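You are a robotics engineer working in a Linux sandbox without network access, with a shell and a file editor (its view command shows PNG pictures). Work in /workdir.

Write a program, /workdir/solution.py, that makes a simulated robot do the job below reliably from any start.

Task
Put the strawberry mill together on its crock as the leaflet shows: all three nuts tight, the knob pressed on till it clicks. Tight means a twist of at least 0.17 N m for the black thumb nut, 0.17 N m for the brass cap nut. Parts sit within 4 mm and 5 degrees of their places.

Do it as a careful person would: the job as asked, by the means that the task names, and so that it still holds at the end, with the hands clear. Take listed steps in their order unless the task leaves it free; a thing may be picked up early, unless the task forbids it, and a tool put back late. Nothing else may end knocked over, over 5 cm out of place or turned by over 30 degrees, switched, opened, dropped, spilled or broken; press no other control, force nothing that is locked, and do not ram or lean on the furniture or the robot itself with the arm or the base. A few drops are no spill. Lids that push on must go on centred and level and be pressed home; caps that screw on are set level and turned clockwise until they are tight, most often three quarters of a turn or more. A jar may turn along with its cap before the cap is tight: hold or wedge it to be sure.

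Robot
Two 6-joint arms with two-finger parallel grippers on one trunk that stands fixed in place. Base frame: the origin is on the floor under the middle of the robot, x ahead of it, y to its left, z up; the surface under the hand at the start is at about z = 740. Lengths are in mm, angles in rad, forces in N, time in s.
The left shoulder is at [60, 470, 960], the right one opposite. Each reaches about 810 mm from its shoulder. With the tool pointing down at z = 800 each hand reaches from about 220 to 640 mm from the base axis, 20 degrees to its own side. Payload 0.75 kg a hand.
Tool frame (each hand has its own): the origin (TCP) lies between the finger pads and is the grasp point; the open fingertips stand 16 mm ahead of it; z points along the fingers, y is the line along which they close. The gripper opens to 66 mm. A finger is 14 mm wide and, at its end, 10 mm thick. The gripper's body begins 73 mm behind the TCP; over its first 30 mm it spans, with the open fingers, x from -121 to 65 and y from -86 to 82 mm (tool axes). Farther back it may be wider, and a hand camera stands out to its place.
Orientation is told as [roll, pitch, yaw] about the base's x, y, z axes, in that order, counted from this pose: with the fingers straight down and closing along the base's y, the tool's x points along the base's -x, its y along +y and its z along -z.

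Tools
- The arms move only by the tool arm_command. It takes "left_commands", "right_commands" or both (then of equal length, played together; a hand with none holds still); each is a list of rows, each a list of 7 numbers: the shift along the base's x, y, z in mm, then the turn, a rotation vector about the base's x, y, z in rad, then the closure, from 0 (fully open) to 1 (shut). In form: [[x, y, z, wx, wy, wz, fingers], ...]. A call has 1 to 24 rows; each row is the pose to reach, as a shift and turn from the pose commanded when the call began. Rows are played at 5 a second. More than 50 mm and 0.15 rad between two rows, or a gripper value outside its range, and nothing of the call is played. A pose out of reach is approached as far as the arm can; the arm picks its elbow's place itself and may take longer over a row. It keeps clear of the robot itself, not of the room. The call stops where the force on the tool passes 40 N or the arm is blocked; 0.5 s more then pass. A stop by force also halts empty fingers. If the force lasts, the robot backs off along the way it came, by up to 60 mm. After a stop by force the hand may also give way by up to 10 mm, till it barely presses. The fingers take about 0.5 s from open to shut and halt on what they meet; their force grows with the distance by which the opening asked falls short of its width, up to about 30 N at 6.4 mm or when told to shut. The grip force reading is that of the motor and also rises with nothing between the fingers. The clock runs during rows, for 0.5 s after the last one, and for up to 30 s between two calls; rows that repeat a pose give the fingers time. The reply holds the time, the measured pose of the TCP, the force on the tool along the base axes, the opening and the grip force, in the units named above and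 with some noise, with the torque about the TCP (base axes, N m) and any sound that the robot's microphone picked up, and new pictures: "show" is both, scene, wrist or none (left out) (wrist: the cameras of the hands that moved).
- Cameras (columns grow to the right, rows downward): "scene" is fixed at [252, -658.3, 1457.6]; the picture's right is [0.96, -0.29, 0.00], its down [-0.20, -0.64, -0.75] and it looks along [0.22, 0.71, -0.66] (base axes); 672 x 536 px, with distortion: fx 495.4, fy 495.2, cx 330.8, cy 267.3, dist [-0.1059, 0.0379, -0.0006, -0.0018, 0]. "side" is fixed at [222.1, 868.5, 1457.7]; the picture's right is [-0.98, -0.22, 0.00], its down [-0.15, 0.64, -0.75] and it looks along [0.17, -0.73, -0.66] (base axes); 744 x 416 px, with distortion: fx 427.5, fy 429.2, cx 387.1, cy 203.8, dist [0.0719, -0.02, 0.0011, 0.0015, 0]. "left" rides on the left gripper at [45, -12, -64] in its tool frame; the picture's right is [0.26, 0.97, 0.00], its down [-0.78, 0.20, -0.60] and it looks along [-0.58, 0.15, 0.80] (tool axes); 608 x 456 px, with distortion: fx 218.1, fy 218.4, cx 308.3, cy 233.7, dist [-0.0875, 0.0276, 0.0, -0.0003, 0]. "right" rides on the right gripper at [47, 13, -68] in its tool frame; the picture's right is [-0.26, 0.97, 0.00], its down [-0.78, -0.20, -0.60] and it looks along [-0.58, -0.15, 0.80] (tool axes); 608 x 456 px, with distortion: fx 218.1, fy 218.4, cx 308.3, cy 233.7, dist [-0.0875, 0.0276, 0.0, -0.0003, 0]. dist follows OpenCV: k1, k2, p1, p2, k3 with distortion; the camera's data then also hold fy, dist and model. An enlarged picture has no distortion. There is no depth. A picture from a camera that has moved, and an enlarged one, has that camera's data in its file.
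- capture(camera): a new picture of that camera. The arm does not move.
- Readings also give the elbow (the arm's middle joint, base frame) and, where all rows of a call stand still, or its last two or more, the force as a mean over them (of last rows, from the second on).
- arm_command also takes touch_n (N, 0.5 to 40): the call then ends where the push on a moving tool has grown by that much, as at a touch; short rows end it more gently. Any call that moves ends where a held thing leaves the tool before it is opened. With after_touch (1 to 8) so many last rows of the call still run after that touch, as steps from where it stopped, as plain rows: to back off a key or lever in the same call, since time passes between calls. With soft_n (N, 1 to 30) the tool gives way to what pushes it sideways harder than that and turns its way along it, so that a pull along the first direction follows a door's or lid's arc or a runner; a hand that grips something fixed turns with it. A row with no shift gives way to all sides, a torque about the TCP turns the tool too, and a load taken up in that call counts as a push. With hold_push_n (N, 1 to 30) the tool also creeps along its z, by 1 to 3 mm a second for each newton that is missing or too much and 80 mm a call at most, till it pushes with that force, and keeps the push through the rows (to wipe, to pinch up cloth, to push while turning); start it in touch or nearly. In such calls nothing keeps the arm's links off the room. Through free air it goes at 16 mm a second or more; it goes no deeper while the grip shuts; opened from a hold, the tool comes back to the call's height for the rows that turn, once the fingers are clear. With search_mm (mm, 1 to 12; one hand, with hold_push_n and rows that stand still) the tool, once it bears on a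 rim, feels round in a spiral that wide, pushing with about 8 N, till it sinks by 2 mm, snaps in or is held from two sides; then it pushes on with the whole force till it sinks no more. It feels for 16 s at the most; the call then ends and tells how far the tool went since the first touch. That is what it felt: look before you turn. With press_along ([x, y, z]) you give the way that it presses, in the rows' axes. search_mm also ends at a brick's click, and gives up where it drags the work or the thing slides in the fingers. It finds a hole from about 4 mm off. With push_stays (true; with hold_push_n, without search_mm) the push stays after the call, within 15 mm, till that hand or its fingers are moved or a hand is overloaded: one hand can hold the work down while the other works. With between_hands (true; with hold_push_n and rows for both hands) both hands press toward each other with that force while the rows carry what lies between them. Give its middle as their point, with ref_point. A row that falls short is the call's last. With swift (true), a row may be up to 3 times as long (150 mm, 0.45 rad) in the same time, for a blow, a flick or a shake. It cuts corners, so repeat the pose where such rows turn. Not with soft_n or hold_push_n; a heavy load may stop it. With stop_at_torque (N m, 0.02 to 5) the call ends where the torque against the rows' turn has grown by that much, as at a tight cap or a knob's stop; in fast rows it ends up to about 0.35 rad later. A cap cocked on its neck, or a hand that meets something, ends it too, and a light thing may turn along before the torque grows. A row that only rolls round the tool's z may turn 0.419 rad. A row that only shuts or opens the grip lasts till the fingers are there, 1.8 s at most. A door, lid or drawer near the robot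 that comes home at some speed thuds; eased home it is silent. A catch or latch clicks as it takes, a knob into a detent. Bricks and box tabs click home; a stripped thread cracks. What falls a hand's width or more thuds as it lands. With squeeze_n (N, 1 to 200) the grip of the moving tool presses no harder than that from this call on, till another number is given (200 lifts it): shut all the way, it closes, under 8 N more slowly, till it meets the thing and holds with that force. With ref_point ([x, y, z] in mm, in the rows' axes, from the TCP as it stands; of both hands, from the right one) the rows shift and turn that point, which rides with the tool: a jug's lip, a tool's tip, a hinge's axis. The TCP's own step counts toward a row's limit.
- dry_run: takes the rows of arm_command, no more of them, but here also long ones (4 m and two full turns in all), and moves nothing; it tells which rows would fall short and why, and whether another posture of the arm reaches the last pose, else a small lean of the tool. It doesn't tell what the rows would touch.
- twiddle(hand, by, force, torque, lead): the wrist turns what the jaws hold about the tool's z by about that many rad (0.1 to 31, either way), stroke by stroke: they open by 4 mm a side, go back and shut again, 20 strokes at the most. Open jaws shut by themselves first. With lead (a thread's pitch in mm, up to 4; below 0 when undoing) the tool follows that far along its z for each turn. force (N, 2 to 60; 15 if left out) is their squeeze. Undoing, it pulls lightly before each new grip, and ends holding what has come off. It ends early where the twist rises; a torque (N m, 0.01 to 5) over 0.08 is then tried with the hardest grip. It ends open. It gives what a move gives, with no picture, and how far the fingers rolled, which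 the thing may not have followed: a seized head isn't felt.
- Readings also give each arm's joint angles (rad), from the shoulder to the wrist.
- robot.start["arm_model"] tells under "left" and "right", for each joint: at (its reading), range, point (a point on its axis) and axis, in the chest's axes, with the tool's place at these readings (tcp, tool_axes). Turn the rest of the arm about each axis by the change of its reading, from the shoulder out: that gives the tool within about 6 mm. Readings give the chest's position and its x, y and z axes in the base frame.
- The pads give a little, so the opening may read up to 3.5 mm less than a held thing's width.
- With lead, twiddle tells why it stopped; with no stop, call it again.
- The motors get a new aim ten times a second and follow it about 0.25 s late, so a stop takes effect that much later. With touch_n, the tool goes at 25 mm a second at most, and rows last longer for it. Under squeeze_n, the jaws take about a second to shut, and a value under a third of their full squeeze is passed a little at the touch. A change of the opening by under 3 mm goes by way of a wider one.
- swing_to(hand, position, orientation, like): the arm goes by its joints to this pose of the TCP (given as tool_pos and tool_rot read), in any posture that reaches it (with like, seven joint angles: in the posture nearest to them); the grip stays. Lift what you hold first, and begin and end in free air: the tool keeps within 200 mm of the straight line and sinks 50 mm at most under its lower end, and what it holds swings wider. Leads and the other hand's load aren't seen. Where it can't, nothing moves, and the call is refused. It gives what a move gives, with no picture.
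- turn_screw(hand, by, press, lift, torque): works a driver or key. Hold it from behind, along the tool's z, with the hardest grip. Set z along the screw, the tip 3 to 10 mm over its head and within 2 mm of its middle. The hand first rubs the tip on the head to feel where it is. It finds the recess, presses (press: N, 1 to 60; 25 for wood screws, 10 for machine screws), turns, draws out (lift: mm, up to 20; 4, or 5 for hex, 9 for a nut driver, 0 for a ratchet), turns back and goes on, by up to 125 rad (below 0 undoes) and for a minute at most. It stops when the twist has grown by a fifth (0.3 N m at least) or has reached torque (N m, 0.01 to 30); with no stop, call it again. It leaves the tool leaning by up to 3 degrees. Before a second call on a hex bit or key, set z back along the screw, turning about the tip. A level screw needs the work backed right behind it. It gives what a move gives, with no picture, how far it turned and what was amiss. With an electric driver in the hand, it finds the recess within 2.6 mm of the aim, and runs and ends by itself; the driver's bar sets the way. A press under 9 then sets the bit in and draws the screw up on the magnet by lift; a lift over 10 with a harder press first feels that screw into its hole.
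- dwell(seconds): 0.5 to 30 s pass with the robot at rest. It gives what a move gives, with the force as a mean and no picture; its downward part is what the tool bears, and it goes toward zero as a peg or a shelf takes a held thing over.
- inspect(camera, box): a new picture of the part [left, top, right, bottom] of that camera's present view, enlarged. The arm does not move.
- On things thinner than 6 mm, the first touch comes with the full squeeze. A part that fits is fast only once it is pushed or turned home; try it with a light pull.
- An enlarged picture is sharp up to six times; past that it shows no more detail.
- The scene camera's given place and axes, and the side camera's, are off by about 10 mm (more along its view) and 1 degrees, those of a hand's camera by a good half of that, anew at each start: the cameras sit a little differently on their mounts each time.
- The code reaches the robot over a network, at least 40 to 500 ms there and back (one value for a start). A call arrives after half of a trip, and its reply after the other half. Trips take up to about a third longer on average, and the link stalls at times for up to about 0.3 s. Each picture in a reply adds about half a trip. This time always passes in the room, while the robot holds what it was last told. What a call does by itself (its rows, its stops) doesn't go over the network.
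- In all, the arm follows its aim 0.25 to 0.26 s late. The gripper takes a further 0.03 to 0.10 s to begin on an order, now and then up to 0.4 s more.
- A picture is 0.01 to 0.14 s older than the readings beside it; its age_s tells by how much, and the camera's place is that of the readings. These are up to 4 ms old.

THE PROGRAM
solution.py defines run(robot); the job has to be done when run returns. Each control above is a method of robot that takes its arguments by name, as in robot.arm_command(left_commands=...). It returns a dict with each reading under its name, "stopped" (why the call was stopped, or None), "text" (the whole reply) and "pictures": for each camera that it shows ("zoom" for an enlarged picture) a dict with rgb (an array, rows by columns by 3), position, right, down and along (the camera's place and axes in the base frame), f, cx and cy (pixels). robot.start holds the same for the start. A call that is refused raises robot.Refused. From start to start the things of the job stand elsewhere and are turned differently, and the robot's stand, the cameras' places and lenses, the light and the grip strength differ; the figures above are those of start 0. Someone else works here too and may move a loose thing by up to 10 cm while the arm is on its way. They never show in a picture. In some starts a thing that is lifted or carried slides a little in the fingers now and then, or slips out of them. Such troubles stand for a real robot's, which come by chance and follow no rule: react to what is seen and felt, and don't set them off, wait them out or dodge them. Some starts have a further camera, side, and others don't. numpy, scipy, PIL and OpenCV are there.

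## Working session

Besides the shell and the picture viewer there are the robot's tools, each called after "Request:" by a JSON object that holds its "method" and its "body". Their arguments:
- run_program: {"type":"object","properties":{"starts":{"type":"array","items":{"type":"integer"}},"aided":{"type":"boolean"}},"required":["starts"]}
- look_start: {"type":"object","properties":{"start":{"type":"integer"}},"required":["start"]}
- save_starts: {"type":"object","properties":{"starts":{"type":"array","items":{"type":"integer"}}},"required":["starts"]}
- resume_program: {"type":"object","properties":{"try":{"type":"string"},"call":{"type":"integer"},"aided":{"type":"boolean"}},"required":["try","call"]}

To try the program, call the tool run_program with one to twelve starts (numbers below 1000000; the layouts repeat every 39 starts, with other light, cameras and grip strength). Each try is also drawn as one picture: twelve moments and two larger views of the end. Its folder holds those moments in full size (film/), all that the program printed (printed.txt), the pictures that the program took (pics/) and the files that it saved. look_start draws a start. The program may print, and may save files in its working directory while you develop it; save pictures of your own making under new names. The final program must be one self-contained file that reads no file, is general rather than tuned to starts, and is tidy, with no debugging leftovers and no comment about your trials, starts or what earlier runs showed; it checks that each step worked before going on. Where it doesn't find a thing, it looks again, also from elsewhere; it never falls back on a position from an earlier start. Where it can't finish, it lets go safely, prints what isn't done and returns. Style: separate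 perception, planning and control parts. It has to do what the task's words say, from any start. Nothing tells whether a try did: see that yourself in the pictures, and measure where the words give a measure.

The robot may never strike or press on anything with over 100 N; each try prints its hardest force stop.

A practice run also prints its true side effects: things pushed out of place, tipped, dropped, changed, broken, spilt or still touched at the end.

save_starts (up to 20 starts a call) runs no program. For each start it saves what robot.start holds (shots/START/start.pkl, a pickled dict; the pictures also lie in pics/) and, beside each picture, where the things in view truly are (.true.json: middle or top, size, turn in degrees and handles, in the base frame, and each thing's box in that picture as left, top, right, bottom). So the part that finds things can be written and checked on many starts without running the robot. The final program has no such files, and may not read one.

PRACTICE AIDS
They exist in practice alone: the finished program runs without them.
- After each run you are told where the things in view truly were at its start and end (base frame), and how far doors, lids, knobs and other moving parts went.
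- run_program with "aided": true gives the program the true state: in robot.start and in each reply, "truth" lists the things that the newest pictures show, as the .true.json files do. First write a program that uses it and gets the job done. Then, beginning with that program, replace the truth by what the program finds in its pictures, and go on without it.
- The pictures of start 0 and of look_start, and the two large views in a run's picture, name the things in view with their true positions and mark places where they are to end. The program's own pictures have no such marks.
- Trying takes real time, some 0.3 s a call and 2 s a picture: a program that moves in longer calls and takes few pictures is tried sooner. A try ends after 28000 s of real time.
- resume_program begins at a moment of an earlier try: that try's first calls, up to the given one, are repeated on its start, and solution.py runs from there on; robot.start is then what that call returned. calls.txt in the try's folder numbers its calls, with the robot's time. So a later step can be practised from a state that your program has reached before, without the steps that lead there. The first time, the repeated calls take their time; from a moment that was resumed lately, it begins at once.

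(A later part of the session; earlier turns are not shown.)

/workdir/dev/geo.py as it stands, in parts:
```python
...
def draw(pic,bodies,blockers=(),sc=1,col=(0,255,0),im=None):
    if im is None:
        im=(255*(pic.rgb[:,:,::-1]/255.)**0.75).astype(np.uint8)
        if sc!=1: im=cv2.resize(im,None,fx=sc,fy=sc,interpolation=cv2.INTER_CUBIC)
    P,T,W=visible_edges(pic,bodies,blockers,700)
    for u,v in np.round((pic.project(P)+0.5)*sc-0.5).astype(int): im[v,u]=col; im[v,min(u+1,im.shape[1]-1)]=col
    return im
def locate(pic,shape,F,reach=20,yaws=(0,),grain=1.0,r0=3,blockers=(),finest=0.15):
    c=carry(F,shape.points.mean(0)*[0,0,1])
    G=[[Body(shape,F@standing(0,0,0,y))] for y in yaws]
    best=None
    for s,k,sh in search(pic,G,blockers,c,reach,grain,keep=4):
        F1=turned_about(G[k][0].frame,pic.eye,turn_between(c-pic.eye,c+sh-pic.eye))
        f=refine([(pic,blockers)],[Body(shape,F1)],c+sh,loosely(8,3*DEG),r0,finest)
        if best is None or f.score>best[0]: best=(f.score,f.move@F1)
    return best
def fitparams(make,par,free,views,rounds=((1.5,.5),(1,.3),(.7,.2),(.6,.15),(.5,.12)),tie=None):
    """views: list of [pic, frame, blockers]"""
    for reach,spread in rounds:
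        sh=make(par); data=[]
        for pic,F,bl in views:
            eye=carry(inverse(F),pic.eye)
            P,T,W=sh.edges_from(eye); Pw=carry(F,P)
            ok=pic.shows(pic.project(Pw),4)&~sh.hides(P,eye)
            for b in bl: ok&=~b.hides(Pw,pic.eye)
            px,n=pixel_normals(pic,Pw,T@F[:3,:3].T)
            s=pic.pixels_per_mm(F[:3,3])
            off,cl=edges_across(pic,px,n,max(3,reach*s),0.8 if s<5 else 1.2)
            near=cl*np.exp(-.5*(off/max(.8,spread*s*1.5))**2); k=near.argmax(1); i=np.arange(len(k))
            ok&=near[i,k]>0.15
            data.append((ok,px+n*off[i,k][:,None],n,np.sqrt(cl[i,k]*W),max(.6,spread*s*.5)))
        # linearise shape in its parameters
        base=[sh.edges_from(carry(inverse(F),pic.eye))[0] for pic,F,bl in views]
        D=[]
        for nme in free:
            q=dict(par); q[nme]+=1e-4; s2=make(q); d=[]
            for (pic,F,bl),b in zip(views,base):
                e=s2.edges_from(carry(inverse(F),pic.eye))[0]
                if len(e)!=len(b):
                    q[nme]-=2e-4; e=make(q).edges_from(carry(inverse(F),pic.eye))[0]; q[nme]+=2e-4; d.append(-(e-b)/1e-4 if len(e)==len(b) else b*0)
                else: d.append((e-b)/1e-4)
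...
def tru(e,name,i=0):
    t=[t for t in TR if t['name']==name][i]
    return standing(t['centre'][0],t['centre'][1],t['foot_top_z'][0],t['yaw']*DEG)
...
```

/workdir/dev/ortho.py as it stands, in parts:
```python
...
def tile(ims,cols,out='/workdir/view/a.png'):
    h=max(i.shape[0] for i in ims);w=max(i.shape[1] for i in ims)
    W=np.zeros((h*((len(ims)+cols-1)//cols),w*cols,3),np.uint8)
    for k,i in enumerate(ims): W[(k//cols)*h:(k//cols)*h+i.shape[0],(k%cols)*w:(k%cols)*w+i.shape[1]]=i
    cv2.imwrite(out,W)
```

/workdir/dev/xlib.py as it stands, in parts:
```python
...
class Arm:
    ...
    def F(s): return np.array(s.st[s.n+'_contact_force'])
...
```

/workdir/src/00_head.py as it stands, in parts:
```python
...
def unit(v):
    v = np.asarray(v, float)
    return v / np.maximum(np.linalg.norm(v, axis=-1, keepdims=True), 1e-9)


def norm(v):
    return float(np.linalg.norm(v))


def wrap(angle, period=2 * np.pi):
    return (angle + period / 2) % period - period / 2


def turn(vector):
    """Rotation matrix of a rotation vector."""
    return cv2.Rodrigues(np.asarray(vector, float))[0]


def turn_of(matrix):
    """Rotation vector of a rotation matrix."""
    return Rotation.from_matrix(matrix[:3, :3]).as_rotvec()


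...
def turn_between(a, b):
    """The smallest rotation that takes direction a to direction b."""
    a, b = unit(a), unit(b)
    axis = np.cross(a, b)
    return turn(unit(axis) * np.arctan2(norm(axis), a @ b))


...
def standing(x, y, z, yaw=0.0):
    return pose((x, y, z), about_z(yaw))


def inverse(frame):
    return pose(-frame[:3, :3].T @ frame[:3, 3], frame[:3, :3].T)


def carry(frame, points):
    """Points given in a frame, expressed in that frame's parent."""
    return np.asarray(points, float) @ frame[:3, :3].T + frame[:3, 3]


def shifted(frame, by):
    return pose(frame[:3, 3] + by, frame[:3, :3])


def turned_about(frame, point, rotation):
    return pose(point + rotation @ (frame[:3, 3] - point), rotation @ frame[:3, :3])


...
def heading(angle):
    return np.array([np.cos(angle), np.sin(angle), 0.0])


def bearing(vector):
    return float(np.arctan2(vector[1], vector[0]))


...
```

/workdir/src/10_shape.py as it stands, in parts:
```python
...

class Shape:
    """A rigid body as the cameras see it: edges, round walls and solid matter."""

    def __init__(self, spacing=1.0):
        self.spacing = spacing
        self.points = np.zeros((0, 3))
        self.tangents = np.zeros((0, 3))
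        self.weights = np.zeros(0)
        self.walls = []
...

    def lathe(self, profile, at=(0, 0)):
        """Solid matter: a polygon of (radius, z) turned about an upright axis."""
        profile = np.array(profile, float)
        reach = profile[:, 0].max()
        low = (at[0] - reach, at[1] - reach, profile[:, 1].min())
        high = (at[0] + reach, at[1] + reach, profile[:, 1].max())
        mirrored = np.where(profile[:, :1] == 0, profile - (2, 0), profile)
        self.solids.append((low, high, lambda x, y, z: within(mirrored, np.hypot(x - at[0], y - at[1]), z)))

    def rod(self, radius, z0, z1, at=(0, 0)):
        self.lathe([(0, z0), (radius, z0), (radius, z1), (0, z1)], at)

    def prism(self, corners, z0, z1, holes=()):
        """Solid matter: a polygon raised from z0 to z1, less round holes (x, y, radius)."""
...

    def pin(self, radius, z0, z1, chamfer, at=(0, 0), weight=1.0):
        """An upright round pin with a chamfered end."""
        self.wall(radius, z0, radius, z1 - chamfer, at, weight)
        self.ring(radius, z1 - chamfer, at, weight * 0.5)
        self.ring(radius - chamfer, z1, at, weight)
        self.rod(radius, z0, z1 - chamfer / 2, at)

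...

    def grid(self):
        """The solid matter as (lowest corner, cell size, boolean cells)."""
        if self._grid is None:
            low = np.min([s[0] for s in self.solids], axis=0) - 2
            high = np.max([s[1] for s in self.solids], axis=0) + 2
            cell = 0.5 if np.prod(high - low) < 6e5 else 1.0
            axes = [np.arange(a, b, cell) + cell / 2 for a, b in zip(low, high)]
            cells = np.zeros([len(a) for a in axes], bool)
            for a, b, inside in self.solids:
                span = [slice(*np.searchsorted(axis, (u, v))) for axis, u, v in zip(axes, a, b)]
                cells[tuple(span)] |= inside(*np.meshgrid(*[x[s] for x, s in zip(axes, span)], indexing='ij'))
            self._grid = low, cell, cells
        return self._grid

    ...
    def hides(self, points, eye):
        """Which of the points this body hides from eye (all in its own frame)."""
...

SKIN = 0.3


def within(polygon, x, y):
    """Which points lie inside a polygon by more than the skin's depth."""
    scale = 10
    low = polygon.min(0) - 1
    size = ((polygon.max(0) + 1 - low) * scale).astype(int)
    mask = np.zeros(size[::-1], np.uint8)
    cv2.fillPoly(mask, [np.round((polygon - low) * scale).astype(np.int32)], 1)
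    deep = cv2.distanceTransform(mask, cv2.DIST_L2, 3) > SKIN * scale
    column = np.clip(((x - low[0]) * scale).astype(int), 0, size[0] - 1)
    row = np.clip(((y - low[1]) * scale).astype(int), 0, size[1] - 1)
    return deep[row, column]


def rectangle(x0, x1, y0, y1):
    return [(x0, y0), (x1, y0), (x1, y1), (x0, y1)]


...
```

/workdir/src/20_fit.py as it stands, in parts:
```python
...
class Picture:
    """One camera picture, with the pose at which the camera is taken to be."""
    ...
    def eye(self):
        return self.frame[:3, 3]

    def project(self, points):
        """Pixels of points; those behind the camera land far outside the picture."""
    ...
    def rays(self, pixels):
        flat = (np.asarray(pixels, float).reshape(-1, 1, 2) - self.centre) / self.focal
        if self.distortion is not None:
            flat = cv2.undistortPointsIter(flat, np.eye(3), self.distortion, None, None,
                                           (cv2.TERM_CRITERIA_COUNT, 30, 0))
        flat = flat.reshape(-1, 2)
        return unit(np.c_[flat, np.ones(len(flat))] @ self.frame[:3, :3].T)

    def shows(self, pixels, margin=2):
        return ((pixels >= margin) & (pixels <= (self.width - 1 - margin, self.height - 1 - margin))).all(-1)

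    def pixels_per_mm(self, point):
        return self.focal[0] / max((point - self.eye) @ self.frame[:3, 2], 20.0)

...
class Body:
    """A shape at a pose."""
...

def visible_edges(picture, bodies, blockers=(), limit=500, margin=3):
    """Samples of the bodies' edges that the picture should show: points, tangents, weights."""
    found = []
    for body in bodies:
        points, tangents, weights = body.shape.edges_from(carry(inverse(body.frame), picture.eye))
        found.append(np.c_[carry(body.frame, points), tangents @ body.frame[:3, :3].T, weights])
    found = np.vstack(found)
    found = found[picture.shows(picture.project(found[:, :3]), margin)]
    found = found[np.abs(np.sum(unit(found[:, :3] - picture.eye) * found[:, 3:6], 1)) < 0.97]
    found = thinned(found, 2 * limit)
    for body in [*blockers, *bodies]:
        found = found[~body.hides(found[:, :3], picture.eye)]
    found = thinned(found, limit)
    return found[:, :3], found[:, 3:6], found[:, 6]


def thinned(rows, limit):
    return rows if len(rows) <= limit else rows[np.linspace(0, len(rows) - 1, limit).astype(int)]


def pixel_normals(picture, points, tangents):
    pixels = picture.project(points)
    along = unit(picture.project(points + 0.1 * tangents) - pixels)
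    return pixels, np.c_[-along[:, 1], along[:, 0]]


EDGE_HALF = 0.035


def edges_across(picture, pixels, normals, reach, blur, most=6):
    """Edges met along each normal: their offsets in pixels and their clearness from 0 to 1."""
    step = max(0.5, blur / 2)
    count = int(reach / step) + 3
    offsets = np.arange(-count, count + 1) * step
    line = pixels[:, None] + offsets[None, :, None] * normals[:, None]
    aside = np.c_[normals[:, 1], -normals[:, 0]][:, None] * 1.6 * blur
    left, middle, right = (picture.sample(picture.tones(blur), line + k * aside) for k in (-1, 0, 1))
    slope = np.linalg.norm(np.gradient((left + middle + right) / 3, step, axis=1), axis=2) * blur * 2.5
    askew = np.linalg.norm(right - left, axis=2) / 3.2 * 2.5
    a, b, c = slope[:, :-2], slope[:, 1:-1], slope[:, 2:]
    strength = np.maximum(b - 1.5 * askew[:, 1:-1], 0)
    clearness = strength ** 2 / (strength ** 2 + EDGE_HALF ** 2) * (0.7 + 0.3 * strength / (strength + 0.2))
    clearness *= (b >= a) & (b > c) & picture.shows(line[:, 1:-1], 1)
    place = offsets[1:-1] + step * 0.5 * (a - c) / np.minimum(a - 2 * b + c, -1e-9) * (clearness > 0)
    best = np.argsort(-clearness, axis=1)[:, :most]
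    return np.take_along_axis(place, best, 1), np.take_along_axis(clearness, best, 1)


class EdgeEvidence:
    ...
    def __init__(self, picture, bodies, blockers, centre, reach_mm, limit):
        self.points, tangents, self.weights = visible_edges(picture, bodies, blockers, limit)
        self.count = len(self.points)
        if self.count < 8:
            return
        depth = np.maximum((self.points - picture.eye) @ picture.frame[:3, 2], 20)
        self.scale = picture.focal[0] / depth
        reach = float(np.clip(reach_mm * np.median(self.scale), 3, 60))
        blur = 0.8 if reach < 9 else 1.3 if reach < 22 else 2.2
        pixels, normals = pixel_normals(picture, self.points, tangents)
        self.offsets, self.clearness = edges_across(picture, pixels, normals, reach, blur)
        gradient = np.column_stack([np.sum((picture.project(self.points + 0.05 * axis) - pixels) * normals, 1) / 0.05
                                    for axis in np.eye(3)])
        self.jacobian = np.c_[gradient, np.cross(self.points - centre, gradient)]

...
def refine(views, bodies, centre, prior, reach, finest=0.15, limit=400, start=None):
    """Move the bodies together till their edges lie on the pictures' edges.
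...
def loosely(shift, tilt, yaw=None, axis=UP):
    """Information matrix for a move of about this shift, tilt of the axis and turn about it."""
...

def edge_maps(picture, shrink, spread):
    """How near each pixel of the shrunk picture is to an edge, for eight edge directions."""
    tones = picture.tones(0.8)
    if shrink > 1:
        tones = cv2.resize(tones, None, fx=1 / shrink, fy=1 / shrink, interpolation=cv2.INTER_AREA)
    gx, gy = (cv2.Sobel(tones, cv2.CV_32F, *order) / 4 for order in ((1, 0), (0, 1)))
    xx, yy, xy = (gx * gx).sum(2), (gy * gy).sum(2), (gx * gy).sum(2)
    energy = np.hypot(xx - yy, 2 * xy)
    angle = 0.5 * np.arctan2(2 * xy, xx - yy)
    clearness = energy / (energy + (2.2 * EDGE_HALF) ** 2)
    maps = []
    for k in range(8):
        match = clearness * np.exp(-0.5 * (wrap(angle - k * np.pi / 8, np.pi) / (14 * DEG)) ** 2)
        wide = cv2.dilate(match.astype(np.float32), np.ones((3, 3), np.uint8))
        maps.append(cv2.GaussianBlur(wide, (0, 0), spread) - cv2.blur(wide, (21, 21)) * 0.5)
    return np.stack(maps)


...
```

View /workdir/view/a.png

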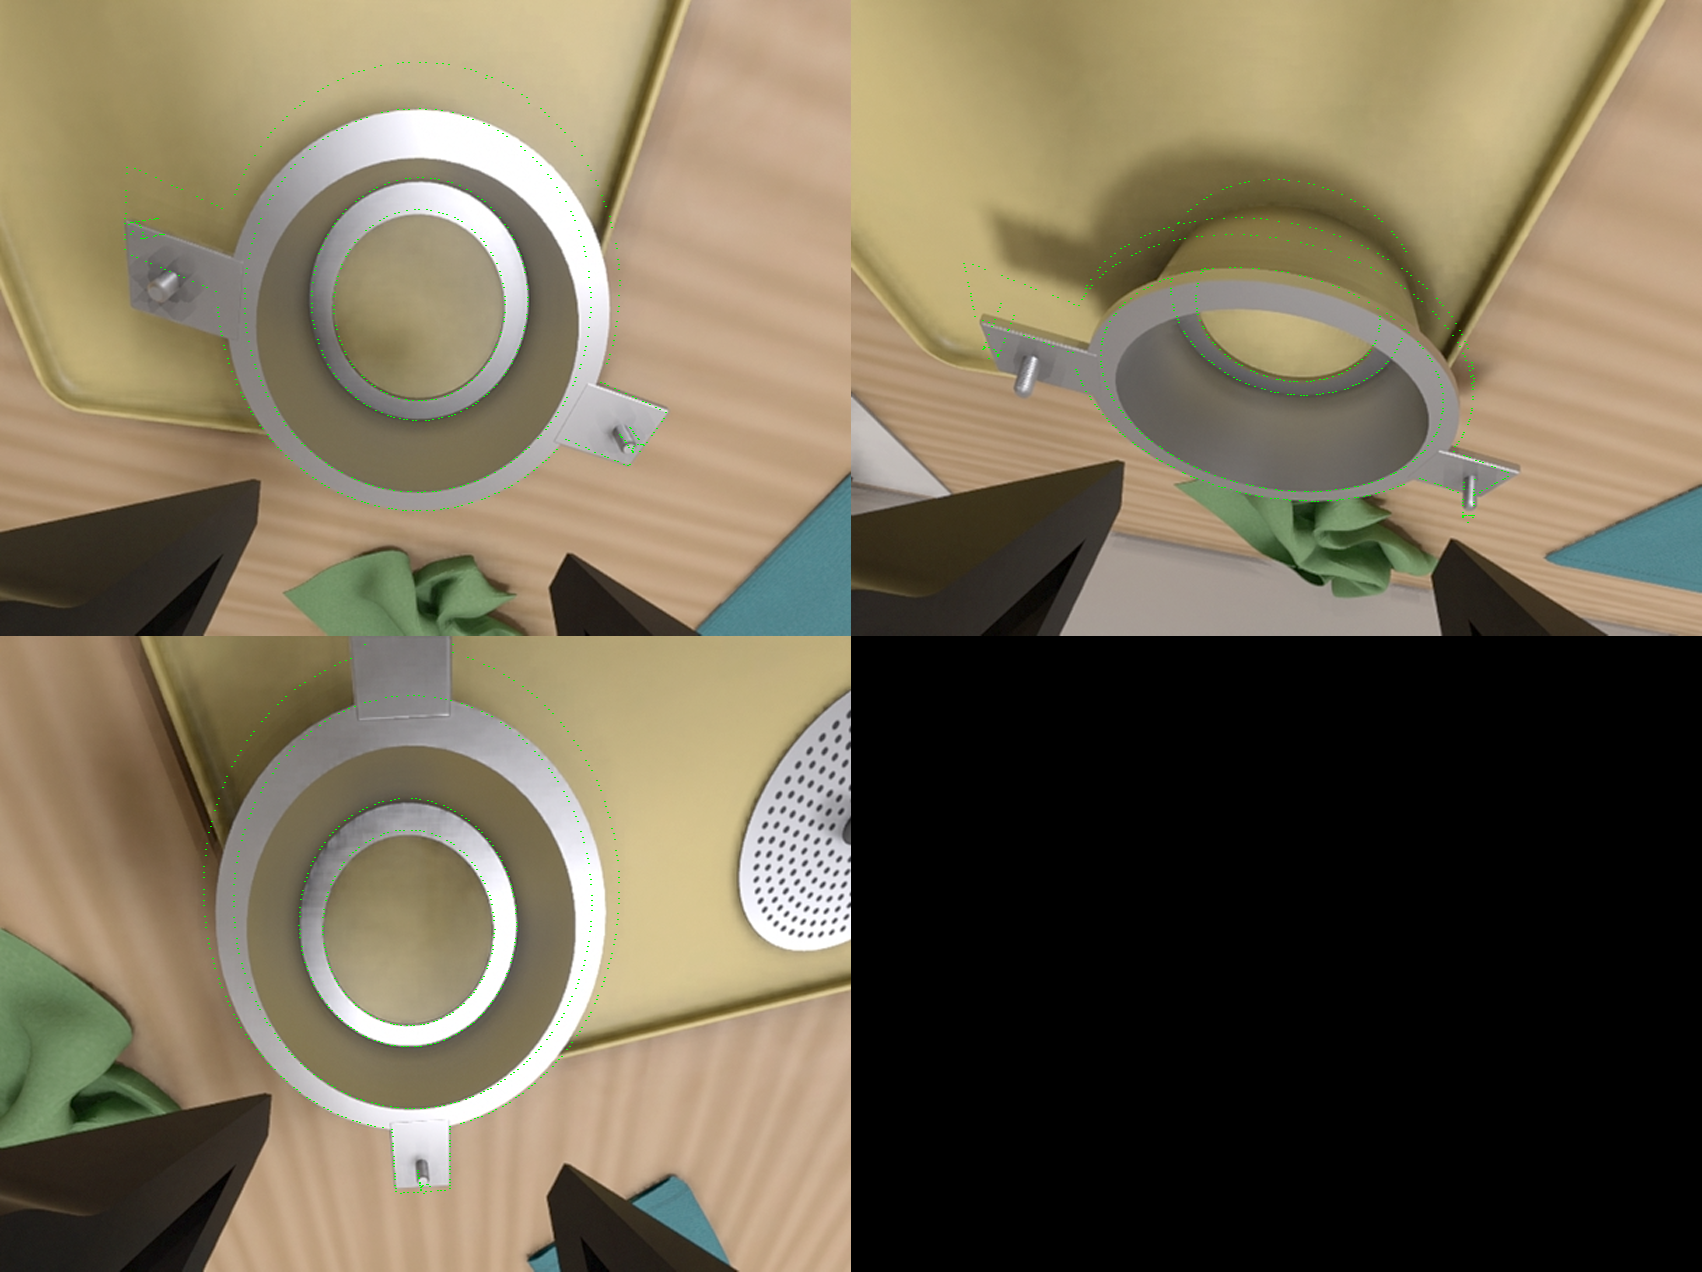

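```bash
cd /workdir; python3 - <<'E'
import re
s=open('src/10_shape.py').read()
a=s.index('class Shape:'); b=s.index('    def lathe')
s=s[:a]+'''# A cue tells how the colour changes from a face across its edge, as a direction
# in (brightness, red over blue, red over green).  Its negative suits a hole.
CUES = np.array([(0, 0, 0), (0, 1, 0), (0, 0, -1), (0, -1, 0), (1, 0, 0), (-1, 0, 0)], float)
PLAIN, COOL, RED, WARM, DARK, BRIGHT = range(6)
SKIN = 0.3


def cue_vectors(cues):
    cues = np.asarray(cues).astype(int)
    return CUES[np.abs(cues)] * np.sign(cues)[..., None]


class Shape:
    """A rigid body as the cameras see it: edges, round walls and solid matter.

    An edge sample is a row of point, tangent, weight and cue; outlines run anticlockwise.
    """

    def __init__(self, spacing=1.0):
        self.spacing = spacing
        self.edges = np.zeros((0, 8))
        self.walls = []
        self.solids = []
        self._grid = None

    def _line(self, a, b, weight, cue, least=1):
        count = max(least, round(norm(b - a) / self.spacing))
        along = (np.arange(count)[:, None] + 0.5) / count
        return np.c_[a + along * (b - a), np.tile([*unit(b - a), weight, cue], (count, 1))]

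    def ring(self, radius, z, cue=PLAIN, weight=1.0, at=(0, 0), skip=None):
        """A level circular edge; skip(x, y) marks stretches where there is none."""
        count = max(20, int(2 * np.pi * round(radius) / self.spacing))
        a = (np.arange(count) + 0.5) * 2 * np.pi / count
        x, y, one = at[0] + radius * np.cos(a), at[1] + radius * np.sin(a), np.ones(count)
        rows = np.c_[x, y, z * one, -np.sin(a), np.cos(a), 0 * one, weight * one, cue * one]
        self.edges = np.vstack([self.edges, rows if skip is None else rows[~skip(x, y)]])

    def path(self, corners, cue=PLAIN, weight=1.0):
        """Straight edges through the given corners."""
        corners = np.asarray(corners, float)
        self.edges = np.vstack([self.edges] + [self._line(a, b, weight, cue) for a, b in zip(corners, corners[1:])])

    def outline(self, corners, z, cue=PLAIN, weight=1.0, closed=True):
        self.path([(x, y, z) for x, y in list(corners) + list(corners[:closed])], cue, weight)

    def wall(self, r0, z0, r1, z1, cue=PLAIN, weight=1.0, at=(0, 0)):
        """A round wall, whose outline depends on the viewpoint."""
        self.walls.append((np.array(at, float), r0, z0, r1, z1, weight, cue))

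'''+s[b:]
a=s.index('    def pin(');b=s.index('    def grid')
s=s[:a]+'''    def pin(self, radius, z0, z1, chamfer, weight=1.0, at=(0, 0)):
        """An upright round pin with a chamfered end."""
        self.wall(radius, z0, radius, z1 - chamfer, PLAIN, weight, at)
        self.ring(radius, z1 - chamfer, PLAIN, weight * 0.6, at)
        self.ring(radius - chamfer, z1, PLAIN, weight * 0.6, at)
        self.rod(radius, z0, z1 - chamfer / 2, at)

    def edges_from(self, eye):
        """All edge samples, with the outlines of round walls as seen from eye."""
        rows = [self.edges]
        for at, r0, z0, r1, z1, weight, cue in self.walls:
            away = eye[:2] - at
            cosine = (r0 + (r1 - r0) * (eye[2] - z0) / (z1 - z0)) / max(norm(away), 1e-6)
            for side in (1, -1) if abs(cosine) < 0.9 else ():
                out = heading(bearing(away) + side * np.arccos(cosine))
                rows.append(self._line((*at, z0) + r0 * out, (*at, z1) + r1 * out, weight, cue * side, 3))
        return np.vstack(rows)

'''+s[b:]
s=s.replace("SKIN = 0.3\n\n\ndef within","def within")
open('src/10_shape.py','w').write(s)

s=open('src/20_fit.py').read()
a=s.index('def visible_edges');b=s.index('def thinned')
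s=s[:a]+'''def visible_edges(picture, bodies, blockers=(), limit=500):
    """Samples of the bodies' edges that the picture should show."""
    found = []
    for body in bodies:
        rows = body.shape.edges_from(carry(inverse(body.frame), picture.eye))
        found.append(np.c_[carry(body.frame, rows[:, :3]), rows[:, 3:6] @ body.frame[:3, :3].T, rows[:, 6:]])
    found = np.vstack(found)
    found = found[picture.shows(picture.project(found[:, :3]), 3)]
    found = found[np.abs(np.sum(unit(found[:, :3] - picture.eye) * found[:, 3:6], 1)) < 0.97]
    found = thinned(found, 2 * limit)
    for body in [*blockers, *bodies]:
        found = found[~body.hides(found[:, :3], picture.eye)]
    return thinned(found, limit)


'''+s[b:]
s=s.replace('''def pixel_normals(picture, points, tangents):
    pixels = picture.project(points)
    along = unit(picture.project(points + 0.1 * tangents) - pixels)''','''def pixel_normals(picture, edges):
    pixels = picture.project(edges[:, :3])
    along = unit(picture.project(edges[:, :3] + 0.1 * edges[:, 3:6]) - pixels)''')
s=s.replace('''EDGE_HALF = 0.035


def edges_across(picture, pixels, normals, reach, blur, most=6):''','''EDGE_HALF = 0.035


def agreement(change, cues):
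    """1 where a change of colour goes the cue's way, 0 where it goes against it."""
    return np.clip(0.6 + np.sum(change * cues, -1) / 0.06, 0, 1) + 0.3 * ~np.any(cues, axis=-1)


def edges_across(picture, pixels, normals, cues, reach, blur, most=6):''')
s=s.replace('''    slope = np.linalg.norm(np.gradient((left + middle + right) / 3, step, axis=1), axis=2) * blur * 2.5
''','''    change = np.gradient((left + middle + right) / 3, step, axis=1) * blur * 2.5
    slope = np.linalg.norm(change, axis=2)
''')
s=s.replace('''    clearness *= (b >= a)''','''    clearness *= agreement(change[:, 1:-1], cue_vectors(cues)[:, None])
    clearness *= (b >= a)''')
s=s.replace('''        self.points, tangents, self.weights = visible_edges(picture, bodies, blockers, limit)
        self.count = len(self.points)''','''        edges = visible_edges(picture, bodies, blockers, limit)
        self.points, self.weights, self.count = edges[:, :3], edges[:, 6], len(edges)''')
s=s.replace("pixel_normals(picture, self.points, tangents)","pixel_normals(picture, edges)").replace("edges_across(picture, pixels, normals, reach, blur)\n","edges_across(picture, pixels, normals, edges[:, 7], reach, blur)\n")
a=s.index('def edge_maps')
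s=s[:a]+'''class EdgeMaps:
    """How well each pixel of a shrunk picture suits an edge of a given cue and direction."""

    def __init__(self, picture, shrink, span):
        tones = picture.tones(0.8)
        if shrink > 1:
            tones = cv2.resize(tones, None, fx=1 / shrink, fy=1 / shrink, interpolation=cv2.INTER_AREA)
        self.gx, self.gy = (cv2.Sobel(tones, cv2.CV_32F, *order) / 4 for order in ((1, 0), (0, 1)))
        xx, yy, xy = (self.gx * self.gx).sum(2), (self.gy * self.gy).sum(2), (self.gx * self.gy).sum(2)
        energy = np.hypot(xx - yy, 2 * xy)
        self.angle = 0.5 * np.arctan2(2 * xy, xx - yy)
        self.clearness = energy / (energy + (2.2 * EDGE_HALF) ** 2)
        self.span, self.made = span, {}

    def windows(self, cue, direction):
        """Indexed by row and column, the square of the map around that pixel."""
        key = (abs(cue), (direction + 8 * (cue < 0)) % (16 if cue else 8))
        if key not in self.made:
            angle = key[1] * np.pi / 8
            match = self.clearness * np.exp(-0.5 * (wrap(self.angle - angle, np.pi) / (14 * DEG)) ** 2)
            match = match * agreement(self.gx * np.cos(angle) + self.gy * np.sin(angle), CUES[key[0]])
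            wide = cv2.dilate(match.astype(np.float32), np.ones((3, 3), np.uint8))
            wide = cv2.GaussianBlur(wide, (0, 0), 1.0) - cv2.blur(wide, (21, 21)) * 0.5
            self.made[key] = np.lib.stride_tricks.sliding_window_view(
                np.pad(wide, (self.span, self.span + 2)), (2 * self.span + 1,) * 2)
        return self.made[key]


def search(picture, guesses, blockers, centre, reach, grain, keep=3):
    """Slide each guess (a list of bodies) across the picture; give the best (score, guess, shift)."""
    shrink = max(1, int(grain * picture.pixels_per_mm(centre)))
    span = int(np.ceil(reach * picture.pixels_per_mm(centre) / shrink))
    maps = EdgeMaps(picture, shrink, span)
    middle = picture.project(centre)
    depth = (centre - picture.eye) @ picture.frame[:3, 2]
    found = []
    for number, bodies in enumerate(guesses):
        edges = visible_edges(picture, bodies, blockers, 160)
        if len(edges) < 12:
            continue
        pixels, normals = pixel_normals(picture, edges)
        directions = np.round(np.arctan2(normals[:, 1], normals[:, 0]) / (np.pi / 8)).astype(int)
        scores = np.zeros((2 * span + 1,) * 2, np.float32)
        for edge, direction, (column, row) in zip(edges, directions, ((pixels + 0.5) / shrink).astype(int)):
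            scores += np.float32(edge[6]) * maps.windows(int(edge[7]), direction)[row, column]
        scores /= edges[:, 6].sum()
        peaks = np.argwhere(scores == ndimage.maximum_filter(scores, 5))
        for v, u in peaks[np.argsort(-scores[tuple(peaks.T)])[:keep]]:
            ray = picture.rays(middle + shrink * np.array([u - span, v - span]))[0]
            shift = picture.eye + ray * depth / (ray @ picture.frame[:3, 2]) - centre
            found.append((float(scores[v, u]), number, shift))
    return sorted(found, key=lambda f: -f[0])[:keep]
'''
open('src/20_fit.py','w').write(s)
s=open('dev/geo.py').read()
s=s.replace("P,T,W=visible_edges(pic,bodies,blockers,700)","P=visible_edges(pic,bodies,blockers,700)[:,:3]").replace("shape.points.mean(0)","shape.edges[:,:3].mean(0)")
s=s.replace("P,T,W=sh.edges_from(eye); Pw","E=sh.edges_from(eye); P,T,W=E[:,:3],E[:,3:6],E[:,6]; Pw").replace("pixel_normals(pic,Pw,T@F[:3,:3].T)","pixel_normals(pic,np.c_[Pw,T@F[:3,:3].T])").replace("edges_across(pic,px,n,max","edges_across(pic,px,n,E[:,7],max").replace("pic.eye))[0]","pic.eye))[:,:3]")
open('dev/geo.py','w').write(s)
E
cat > dev/g1.py <<'E'
exec(open('/workdir/dev/geo.py').read())
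L=pickle.load(open('runs/005_start0/log.pkl','rb'))
def hopper(p):
    s=Shape(1.5)
    s.ring(p['R'],p['H'],COOL,skip=lambda x,y:abs(y)<15); s.ring(p['ri'],p['H'],-COOL); s.ring(p['rl'],p['hl'],COOL); s.ring(p['rh'],p['hl'],-COOL)
    s.ring(p['R'],p['H']-p['ft'],skip=lambda x,y:abs(y)<15,weight=.3)
    s.ring(p['rb'],0,weight=.3); s.wall(p['rb'],0,p['rt'],p['H']-p['ft'],weight=.3)
    for k in(1,-1):
        s.outline([(k*66,-k*p['w']),(k*p['L'],-k*p['w']),(k*p['L'],k*p['w']),(k*66,k*p['w'])],p['He'],COOL,closed=False)
        s.prism(rectangle(k*63,k*p['L'],-p['w'],p['w']),p['He']-3,p['He'])
        s.pin(p['sr'],p['He'],p['sh'],p['sc'],1,(k*p['sx'],0))
    s.lathe([(p['rh'],0),(p['rb'],0),(p['rt'],p['H']-p['ft']),(p['R'],p['H']-p['ft']),(p['R'],p['H']),(p['ri'],p['H']),(p['rl'],p['hl']),(p['rh'],p['hl'])])
    return s
p=dict(R=68,H=47,ri=57,rl=46,hl=3,rh=37,ft=3,rb=48,rt=60,w=14,L=100,He=47,sr=3,sh=63,sc=.8,sx=87)
V=[]
for i in(33,35,37):
    pic=Picture(L[i]['pic']); t=time.time(); s,F=locate(pic,hopper(p),tru(0,'mill hopper'),30,np.arange(-8,9,2)*DEG,1.5,4); print(s,time.time()-t); V.append([pic,F,[]])
fitparams(hopper,p,[k for k in p if k not in('R','H')],V,rounds=((4,1.5),(3,1),(2,.7),(1.5,.5),(1,.3),(.7,.2),(.6,.15)))
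tile([draw(pic,[Body(hopper(p),F)],sc=1.2) for pic,F,_ in V],3)
pickle.dump((p,[v[1] for v in V]),open('dev/hop.pkl','wb'))
E
python3 dev/g1.py
```

```text
0.5113522711755316 0.5250527858734131
0.2817316685640535 0.4835550785064697
0.5553797548466513 0.4254634380340576
{'ri': (57.68, 0.02), 'rl': (46.58, 0.03), 'hl': (1.24, 0.08), 'rh': (36.72, 0.03), 'ft': (-0.0, 0.06), 'rb': (49.82, 0.18), 'rt': (56.5, 0.54), 'w': (13.23, 0.03), 'L': (99.58, 0.06), 'He': (46.72, 0.06), 'sr': (2.81, 0.05), 'sh': (61.06, 0.13), 'sc': (0.89, 0.1), 'sx': (85.75, 0.07)}
```

View /workdir/view/a.png

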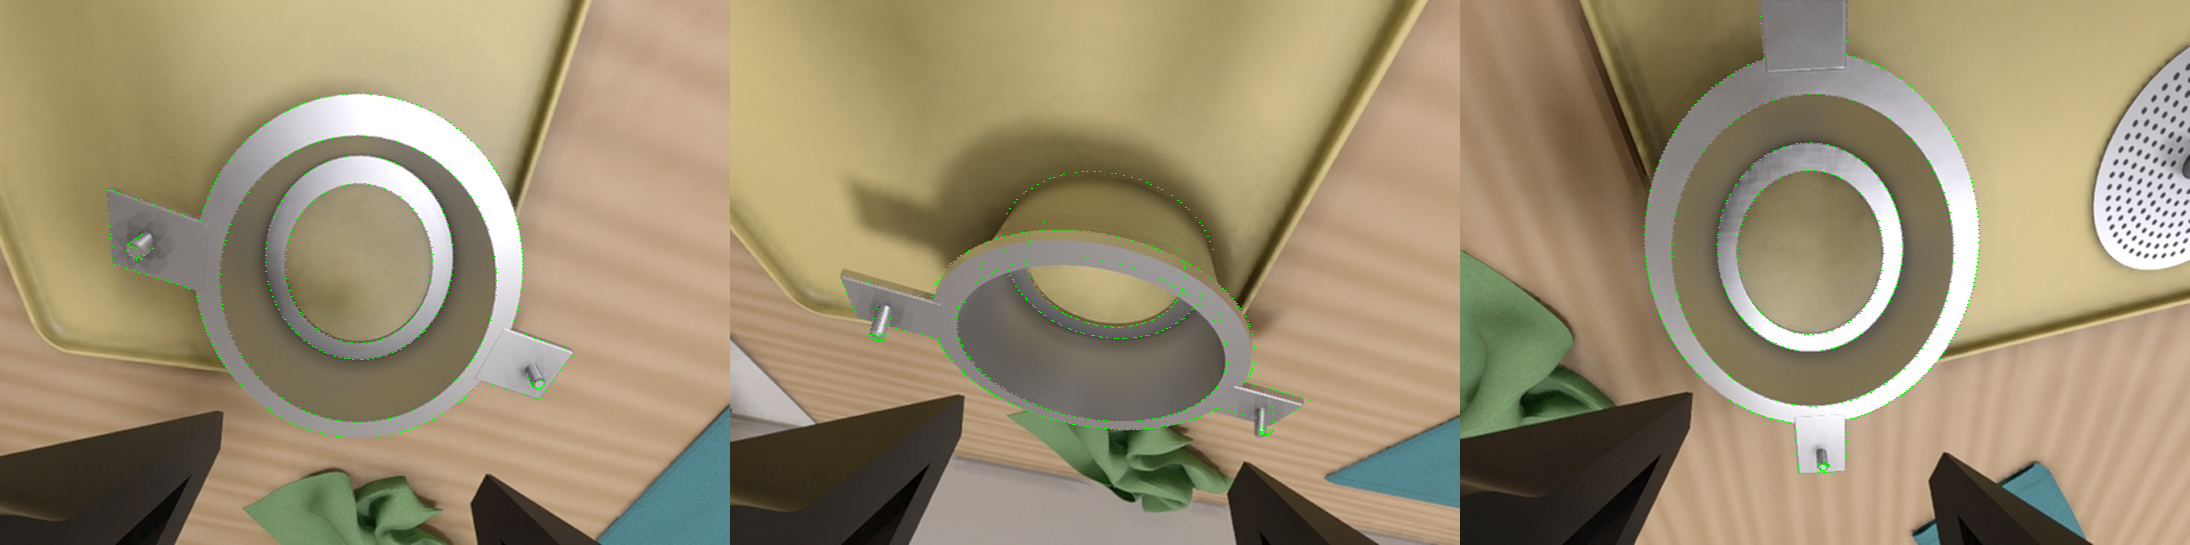

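```bash
cd /workdir; cat > dev/g2.py <<'E'
exec(open('/workdir/dev/geo.py').read())
exec(open('/workdir/dev/g1.py').read().split("p=dict(")[0].split("\n",1)[1])
p=dict(R=68,H=49,ri=57.7,rl=46.6,hl=3.2,rh=36.7,ft=3,rb=48,rt=60,w=13.2,L=100,He=49,sr=3,sh=63,sc=.9,sx=86)
V=[]
for i in(33,35,37):
    pic=Picture(L[i]['pic']); s,F=locate(pic,hopper(p),tru(0,'mill hopper'),30,np.arange(-8,9,1)*DEG,1.,2.5); print(s); V.append([pic,F,[]])
fitparams(hopper,p,[k for k in p if k not in('R','H')],V,rounds=((2,.7),(1.5,.5),(1,.3),(.7,.2),(.6,.15)))
for pic,F,_ in V: print(np.round(F[:3,3],1),np.round(turn_of(F@inverse(tru(0,'mill hopper')))/DEG,1))
ims=[draw(V[1][0],[Body(hopper(p),V[1][1])],sc=1.6)]
def crock(p):
    s=Shape(1.5);H=p['H']
    ear=lambda x,y:abs(y)<p['w']
    s.ring(p['R'],H-p['c'],COOL,skip=ear); s.ring(p['R']-p['c'],H,weight=.5); s.ring(p['ri'],H,-BRIGHT)
    s.wall(p['rb'],0,p['R'],H-2,weight=.3); s.ring(p['rb'],0,weight=.3)
    s.lathe([(0,0),(p['rb'],0),(p['R'],H-p['c']),(p['R']-p['c'],H),(p['ri'],H),(p['ri'],6),(0,6)])
    for k in(1,-1):
        s.outline([(k*68,-k*p['w']),(k*p['L'],-k*p['w']),(k*p['L'],k*p['w']),(k*68,k*p['w'])],p['He'],COOL,closed=False)
        s.prism(rectangle(k*66,k*p['L'],-p['w'],p['w']),p['He']-10,p['He'])
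        for j in(1,-1):
            s.outline(rectangle(k*p['x0'],k*p['x1'],j*p['y0'],j*p['y1']),p['Hr'],weight=.7)
            s.prism(rectangle(k*p['x0'],k*p['x1'],j*p['y0'],j*p['y1']),p['He']-1,p['Hr'])
    return s
p=dict(R=69,H=104,c=2,ri=64,rb=69,w=20,L=102,He=103,x0=77,x1=100,y0=15,y1=19,Hr=111)
V=[]
for i in(21,23):
    pic=Picture(L[i]['pic']); s,F=locate(pic,crock(p),tru(0,'stoneware crock'),30,np.arange(-8,9,1)*DEG,1.,2.5); print(s); V.append([pic,F,[]])
d=json.load(open('runs/004_start0/pics/006_zoom.json')); d['rgb']=cv2.imread('runs/004_start0/pics/006_zoom.png')[:,:,::-1].copy()
pic=Picture(d); s,F=locate(pic,crock(p),tru(0,'stoneware crock'),30,np.arange(-3,4,1)*DEG,1.,2.5); print(s); V.append([pic,F,[]])
fitparams(crock,p,[k for k in p if k not in('R','H')],V,rounds=((3,1),(2,.7),(1.5,.5),(1,.3),(.7,.2),(.6,.15)))
for pic,F,_ in V: print(np.round(F[:3,3],1),np.round(turn_of(F@inverse(tru(0,'stoneware crock')))/DEG,1))
tile(ims+[draw(pic,[Body(crock(p),F)],sc=1.6 if pic.width<650 else 1.35) for pic,F,_ in V],2)
E
python3 dev/g2.py
```

```text
0.5442302428410974
0.37183078687581733
0.8150745465623149
{'ri': (57.68, 0.02), 'rl': (46.57, 0.03), 'hl': (3.27, 0.08), 'rh': (36.72, 0.03), 'ft': (-0.01, 0.06), 'rb': (48.27, 0.22), 'rt': (60.12, 1.8), 'w': (13.25, 0.03), 'L': (99.63, 0.07), 'He': (48.6, 0.09), 'sr': (2.92, 0.06), 'sh': (62.85, 0.14), 'sc': (1.01, 0.1), 'sx': (85.94, 0.08)}
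[573.3 467.9 735.3] [-1.  -1.9  1.2]
[571.9 471.3 750.1] [-1.2 -3.1  0.1]
[559.7 478.9 731. ] [-0.7 -1.9  1.1]
0.2809102684124795
0.1543162697926306
0.3990898979795499
{'c': (0.03, 0.02), 'ri': (62.88, 0.02), 'rb': (67.28, 0.11), 'w': (20.22, 0.07), 'L': (101.71, 0.07), 'He': (102.19, 0.08), 'x0': (75.59, 0.17), 'x1': (99.3, 0.13), 'y0': (15.19, 0.09), 'y1': (19.52, 0.07), 'Hr': (109.76, 0.05)}
[497.3  68.  756.3] [ 3.   2.1 -0.6]
[533.7  30.  738.9] [ -1.6 -10.2   3.6]
[486.5  28.7 735. ] [-0.8  0.5  2.2]
```

View /workdir/view/a.png

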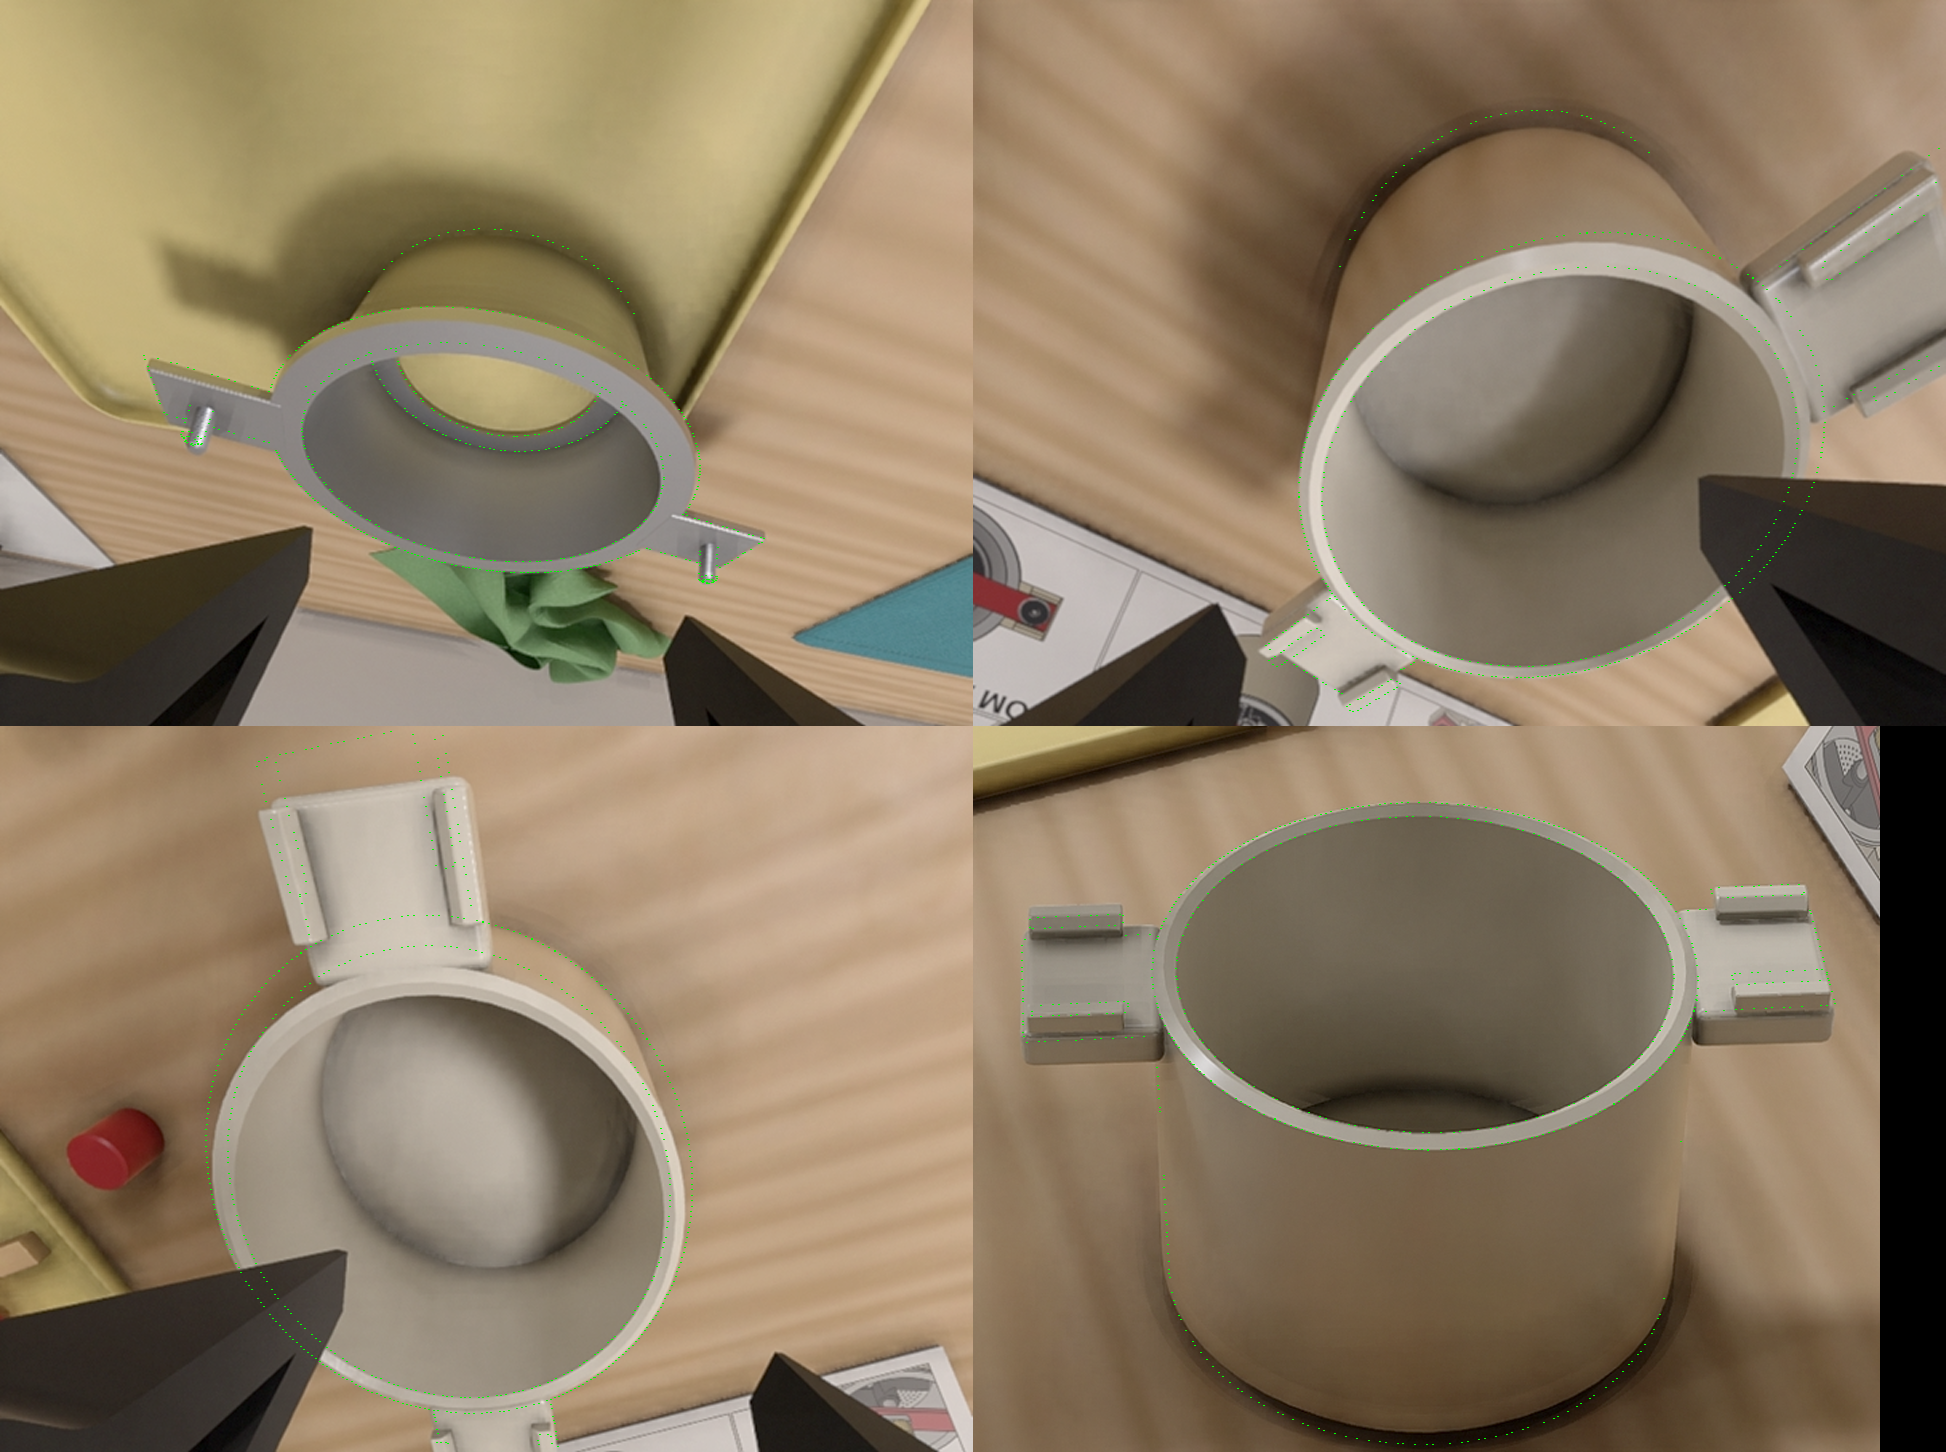

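```bash
cd /workdir; python3 - <<'E'
s=open('dev/geo.py').read()
a=s.index('def locate');b=s.index('def fitparams')
s=s[:a]+'''def locate(pic,shape,F,reach=20,yaws=(0,),grain=1.0,r0=3,blockers=(),finest=0.15,depths=np.arange(-20,21,4),keep=8,tilts=((0,0),)):
    c=carry(F,shape.edges[:,:3].mean(0)*[0,0,1]); ray=unit(c-pic.eye)
    G=[[Body(shape,shifted(turned_about(F@standing(0,0,0,y),c,turn([a,b,0])),ray*d))] for y in yaws for d in depths for a,b in tilts]
    best=None
    for s,k,sh in search(pic,G,blockers,c,reach,grain,keep=keep):
        F1=turned_about(G[k][0].frame,pic.eye,turn_between(c-pic.eye,c+sh-pic.eye))
        f=refine([(pic,blockers)],[Body(shape,F1)],c+sh,loosely(8,3*DEG),r0,finest)
        if best is None or f.score>best[0]: best=(f.score,f.move@F1)
    return best
def loadz(run,n):
    d=json.load(open(f'{run}/pics/{n}.json')); d['rgb']=cv2.imread(f'{run}/pics/{n}.png')[:,:,::-1].copy(); return Picture(d)
TILTS=[(0,0)]+[(3*DEG*np.cos(a),3*DEG*np.sin(a)) for a in np.arange(6)*np.pi/3]
'''+s[b:]
open('dev/geo.py','w').write(s)
E
sed -i 's/np.arange(-8,9,1)\*DEG,1.,2.5)/np.arange(-6,7,2)*DEG,1.,2.5,tilts=TILTS)/; s/np.arange(-3,4,1)\*DEG,1.,2.5)/np.arange(-3,4,1)*DEG,1.,2.5)/; s/p=dict(R=69,H=104,c=2,ri=64,rb=69,w=20,L=102,He=103,x0=77,x1=100,y0=15,y1=19,Hr=111)/p=dict(R=69,H=104,c=2.5,ri=63,rb=66,w=20,L=102,He=103,x0=77,x1=100,y0=15,y1=19,Hr=111)/; s/s.ring(p\[.R.\],H-p\[.c.\],COOL,skip=ear); s.ring(p\[.R.\]-p\[.c.\],H,weight=.5); s.ring(p\[.ri.\],H,-BRIGHT)/s.ring(p["R"],H,COOL,skip=ear); s.ring(p["R"]-p["c"],H,weight=.3); s.ring(p["ri"],H-p["dz"],-BRIGHT)/; s/p=dict(R=69,/p=dict(dz=2,R=69,/' dev/g2.py; time python3 dev/g2.py
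```

```text
0.7917050267514957
0.6244929121045013
0.8155761203164376
{'ri': (57.7, 0.02), 'rl': (46.65, 0.03), 'hl': (2.89, 0.08), 'rh': (36.77, 0.03), 'ft': (3.83, 0.09), 'rb': (48.75, 0.17), 'rt': (61.23, 1.56), 'w': (13.31, 0.03), 'L': (99.79, 0.06), 'He': (48.51, 0.05), 'sr': (2.85, 0.05), 'sh': (62.8, 0.11), 'sc': (0.91, 0.09), 'sx': (85.96, 0.06)}
[573.5 468.  735.2] [-1.  -2.1  1.2]
[573.5 471.4 750.1] [-1.3 -2.   1.3]
[559.7 478.9 730.9] [-0.6 -1.9  1.1]
0.36693863408034155
0.43699037056180284
0.3723560898155981
{'dz': (0.01, 0.03), 'c': (3.32, 0.05), 'ri': (62.78, 0.02), 'rb': (62.98, 0.11), 'w': (20.34, 0.08), 'L': (101.56, 0.04), 'He': (103.13, 0.12), 'x0': (76.21, 0.12), 'x1': (100.15, 0.14), 'y0': (14.43, 0.06), 'y1': (19.57, 0.07), 'Hr': (109.92, 0.06)}
[500.4  72.3 753.2] [ 4.7  2.2 -3.2]
[526.2  25.6 733.6] [-1.9 -0.7  0.1]
[486.2  28.1 735.5] [-0.8  0.5 -0.8]
real	0m28.636s
user	0m34.071s
sys	0m0.966s
```

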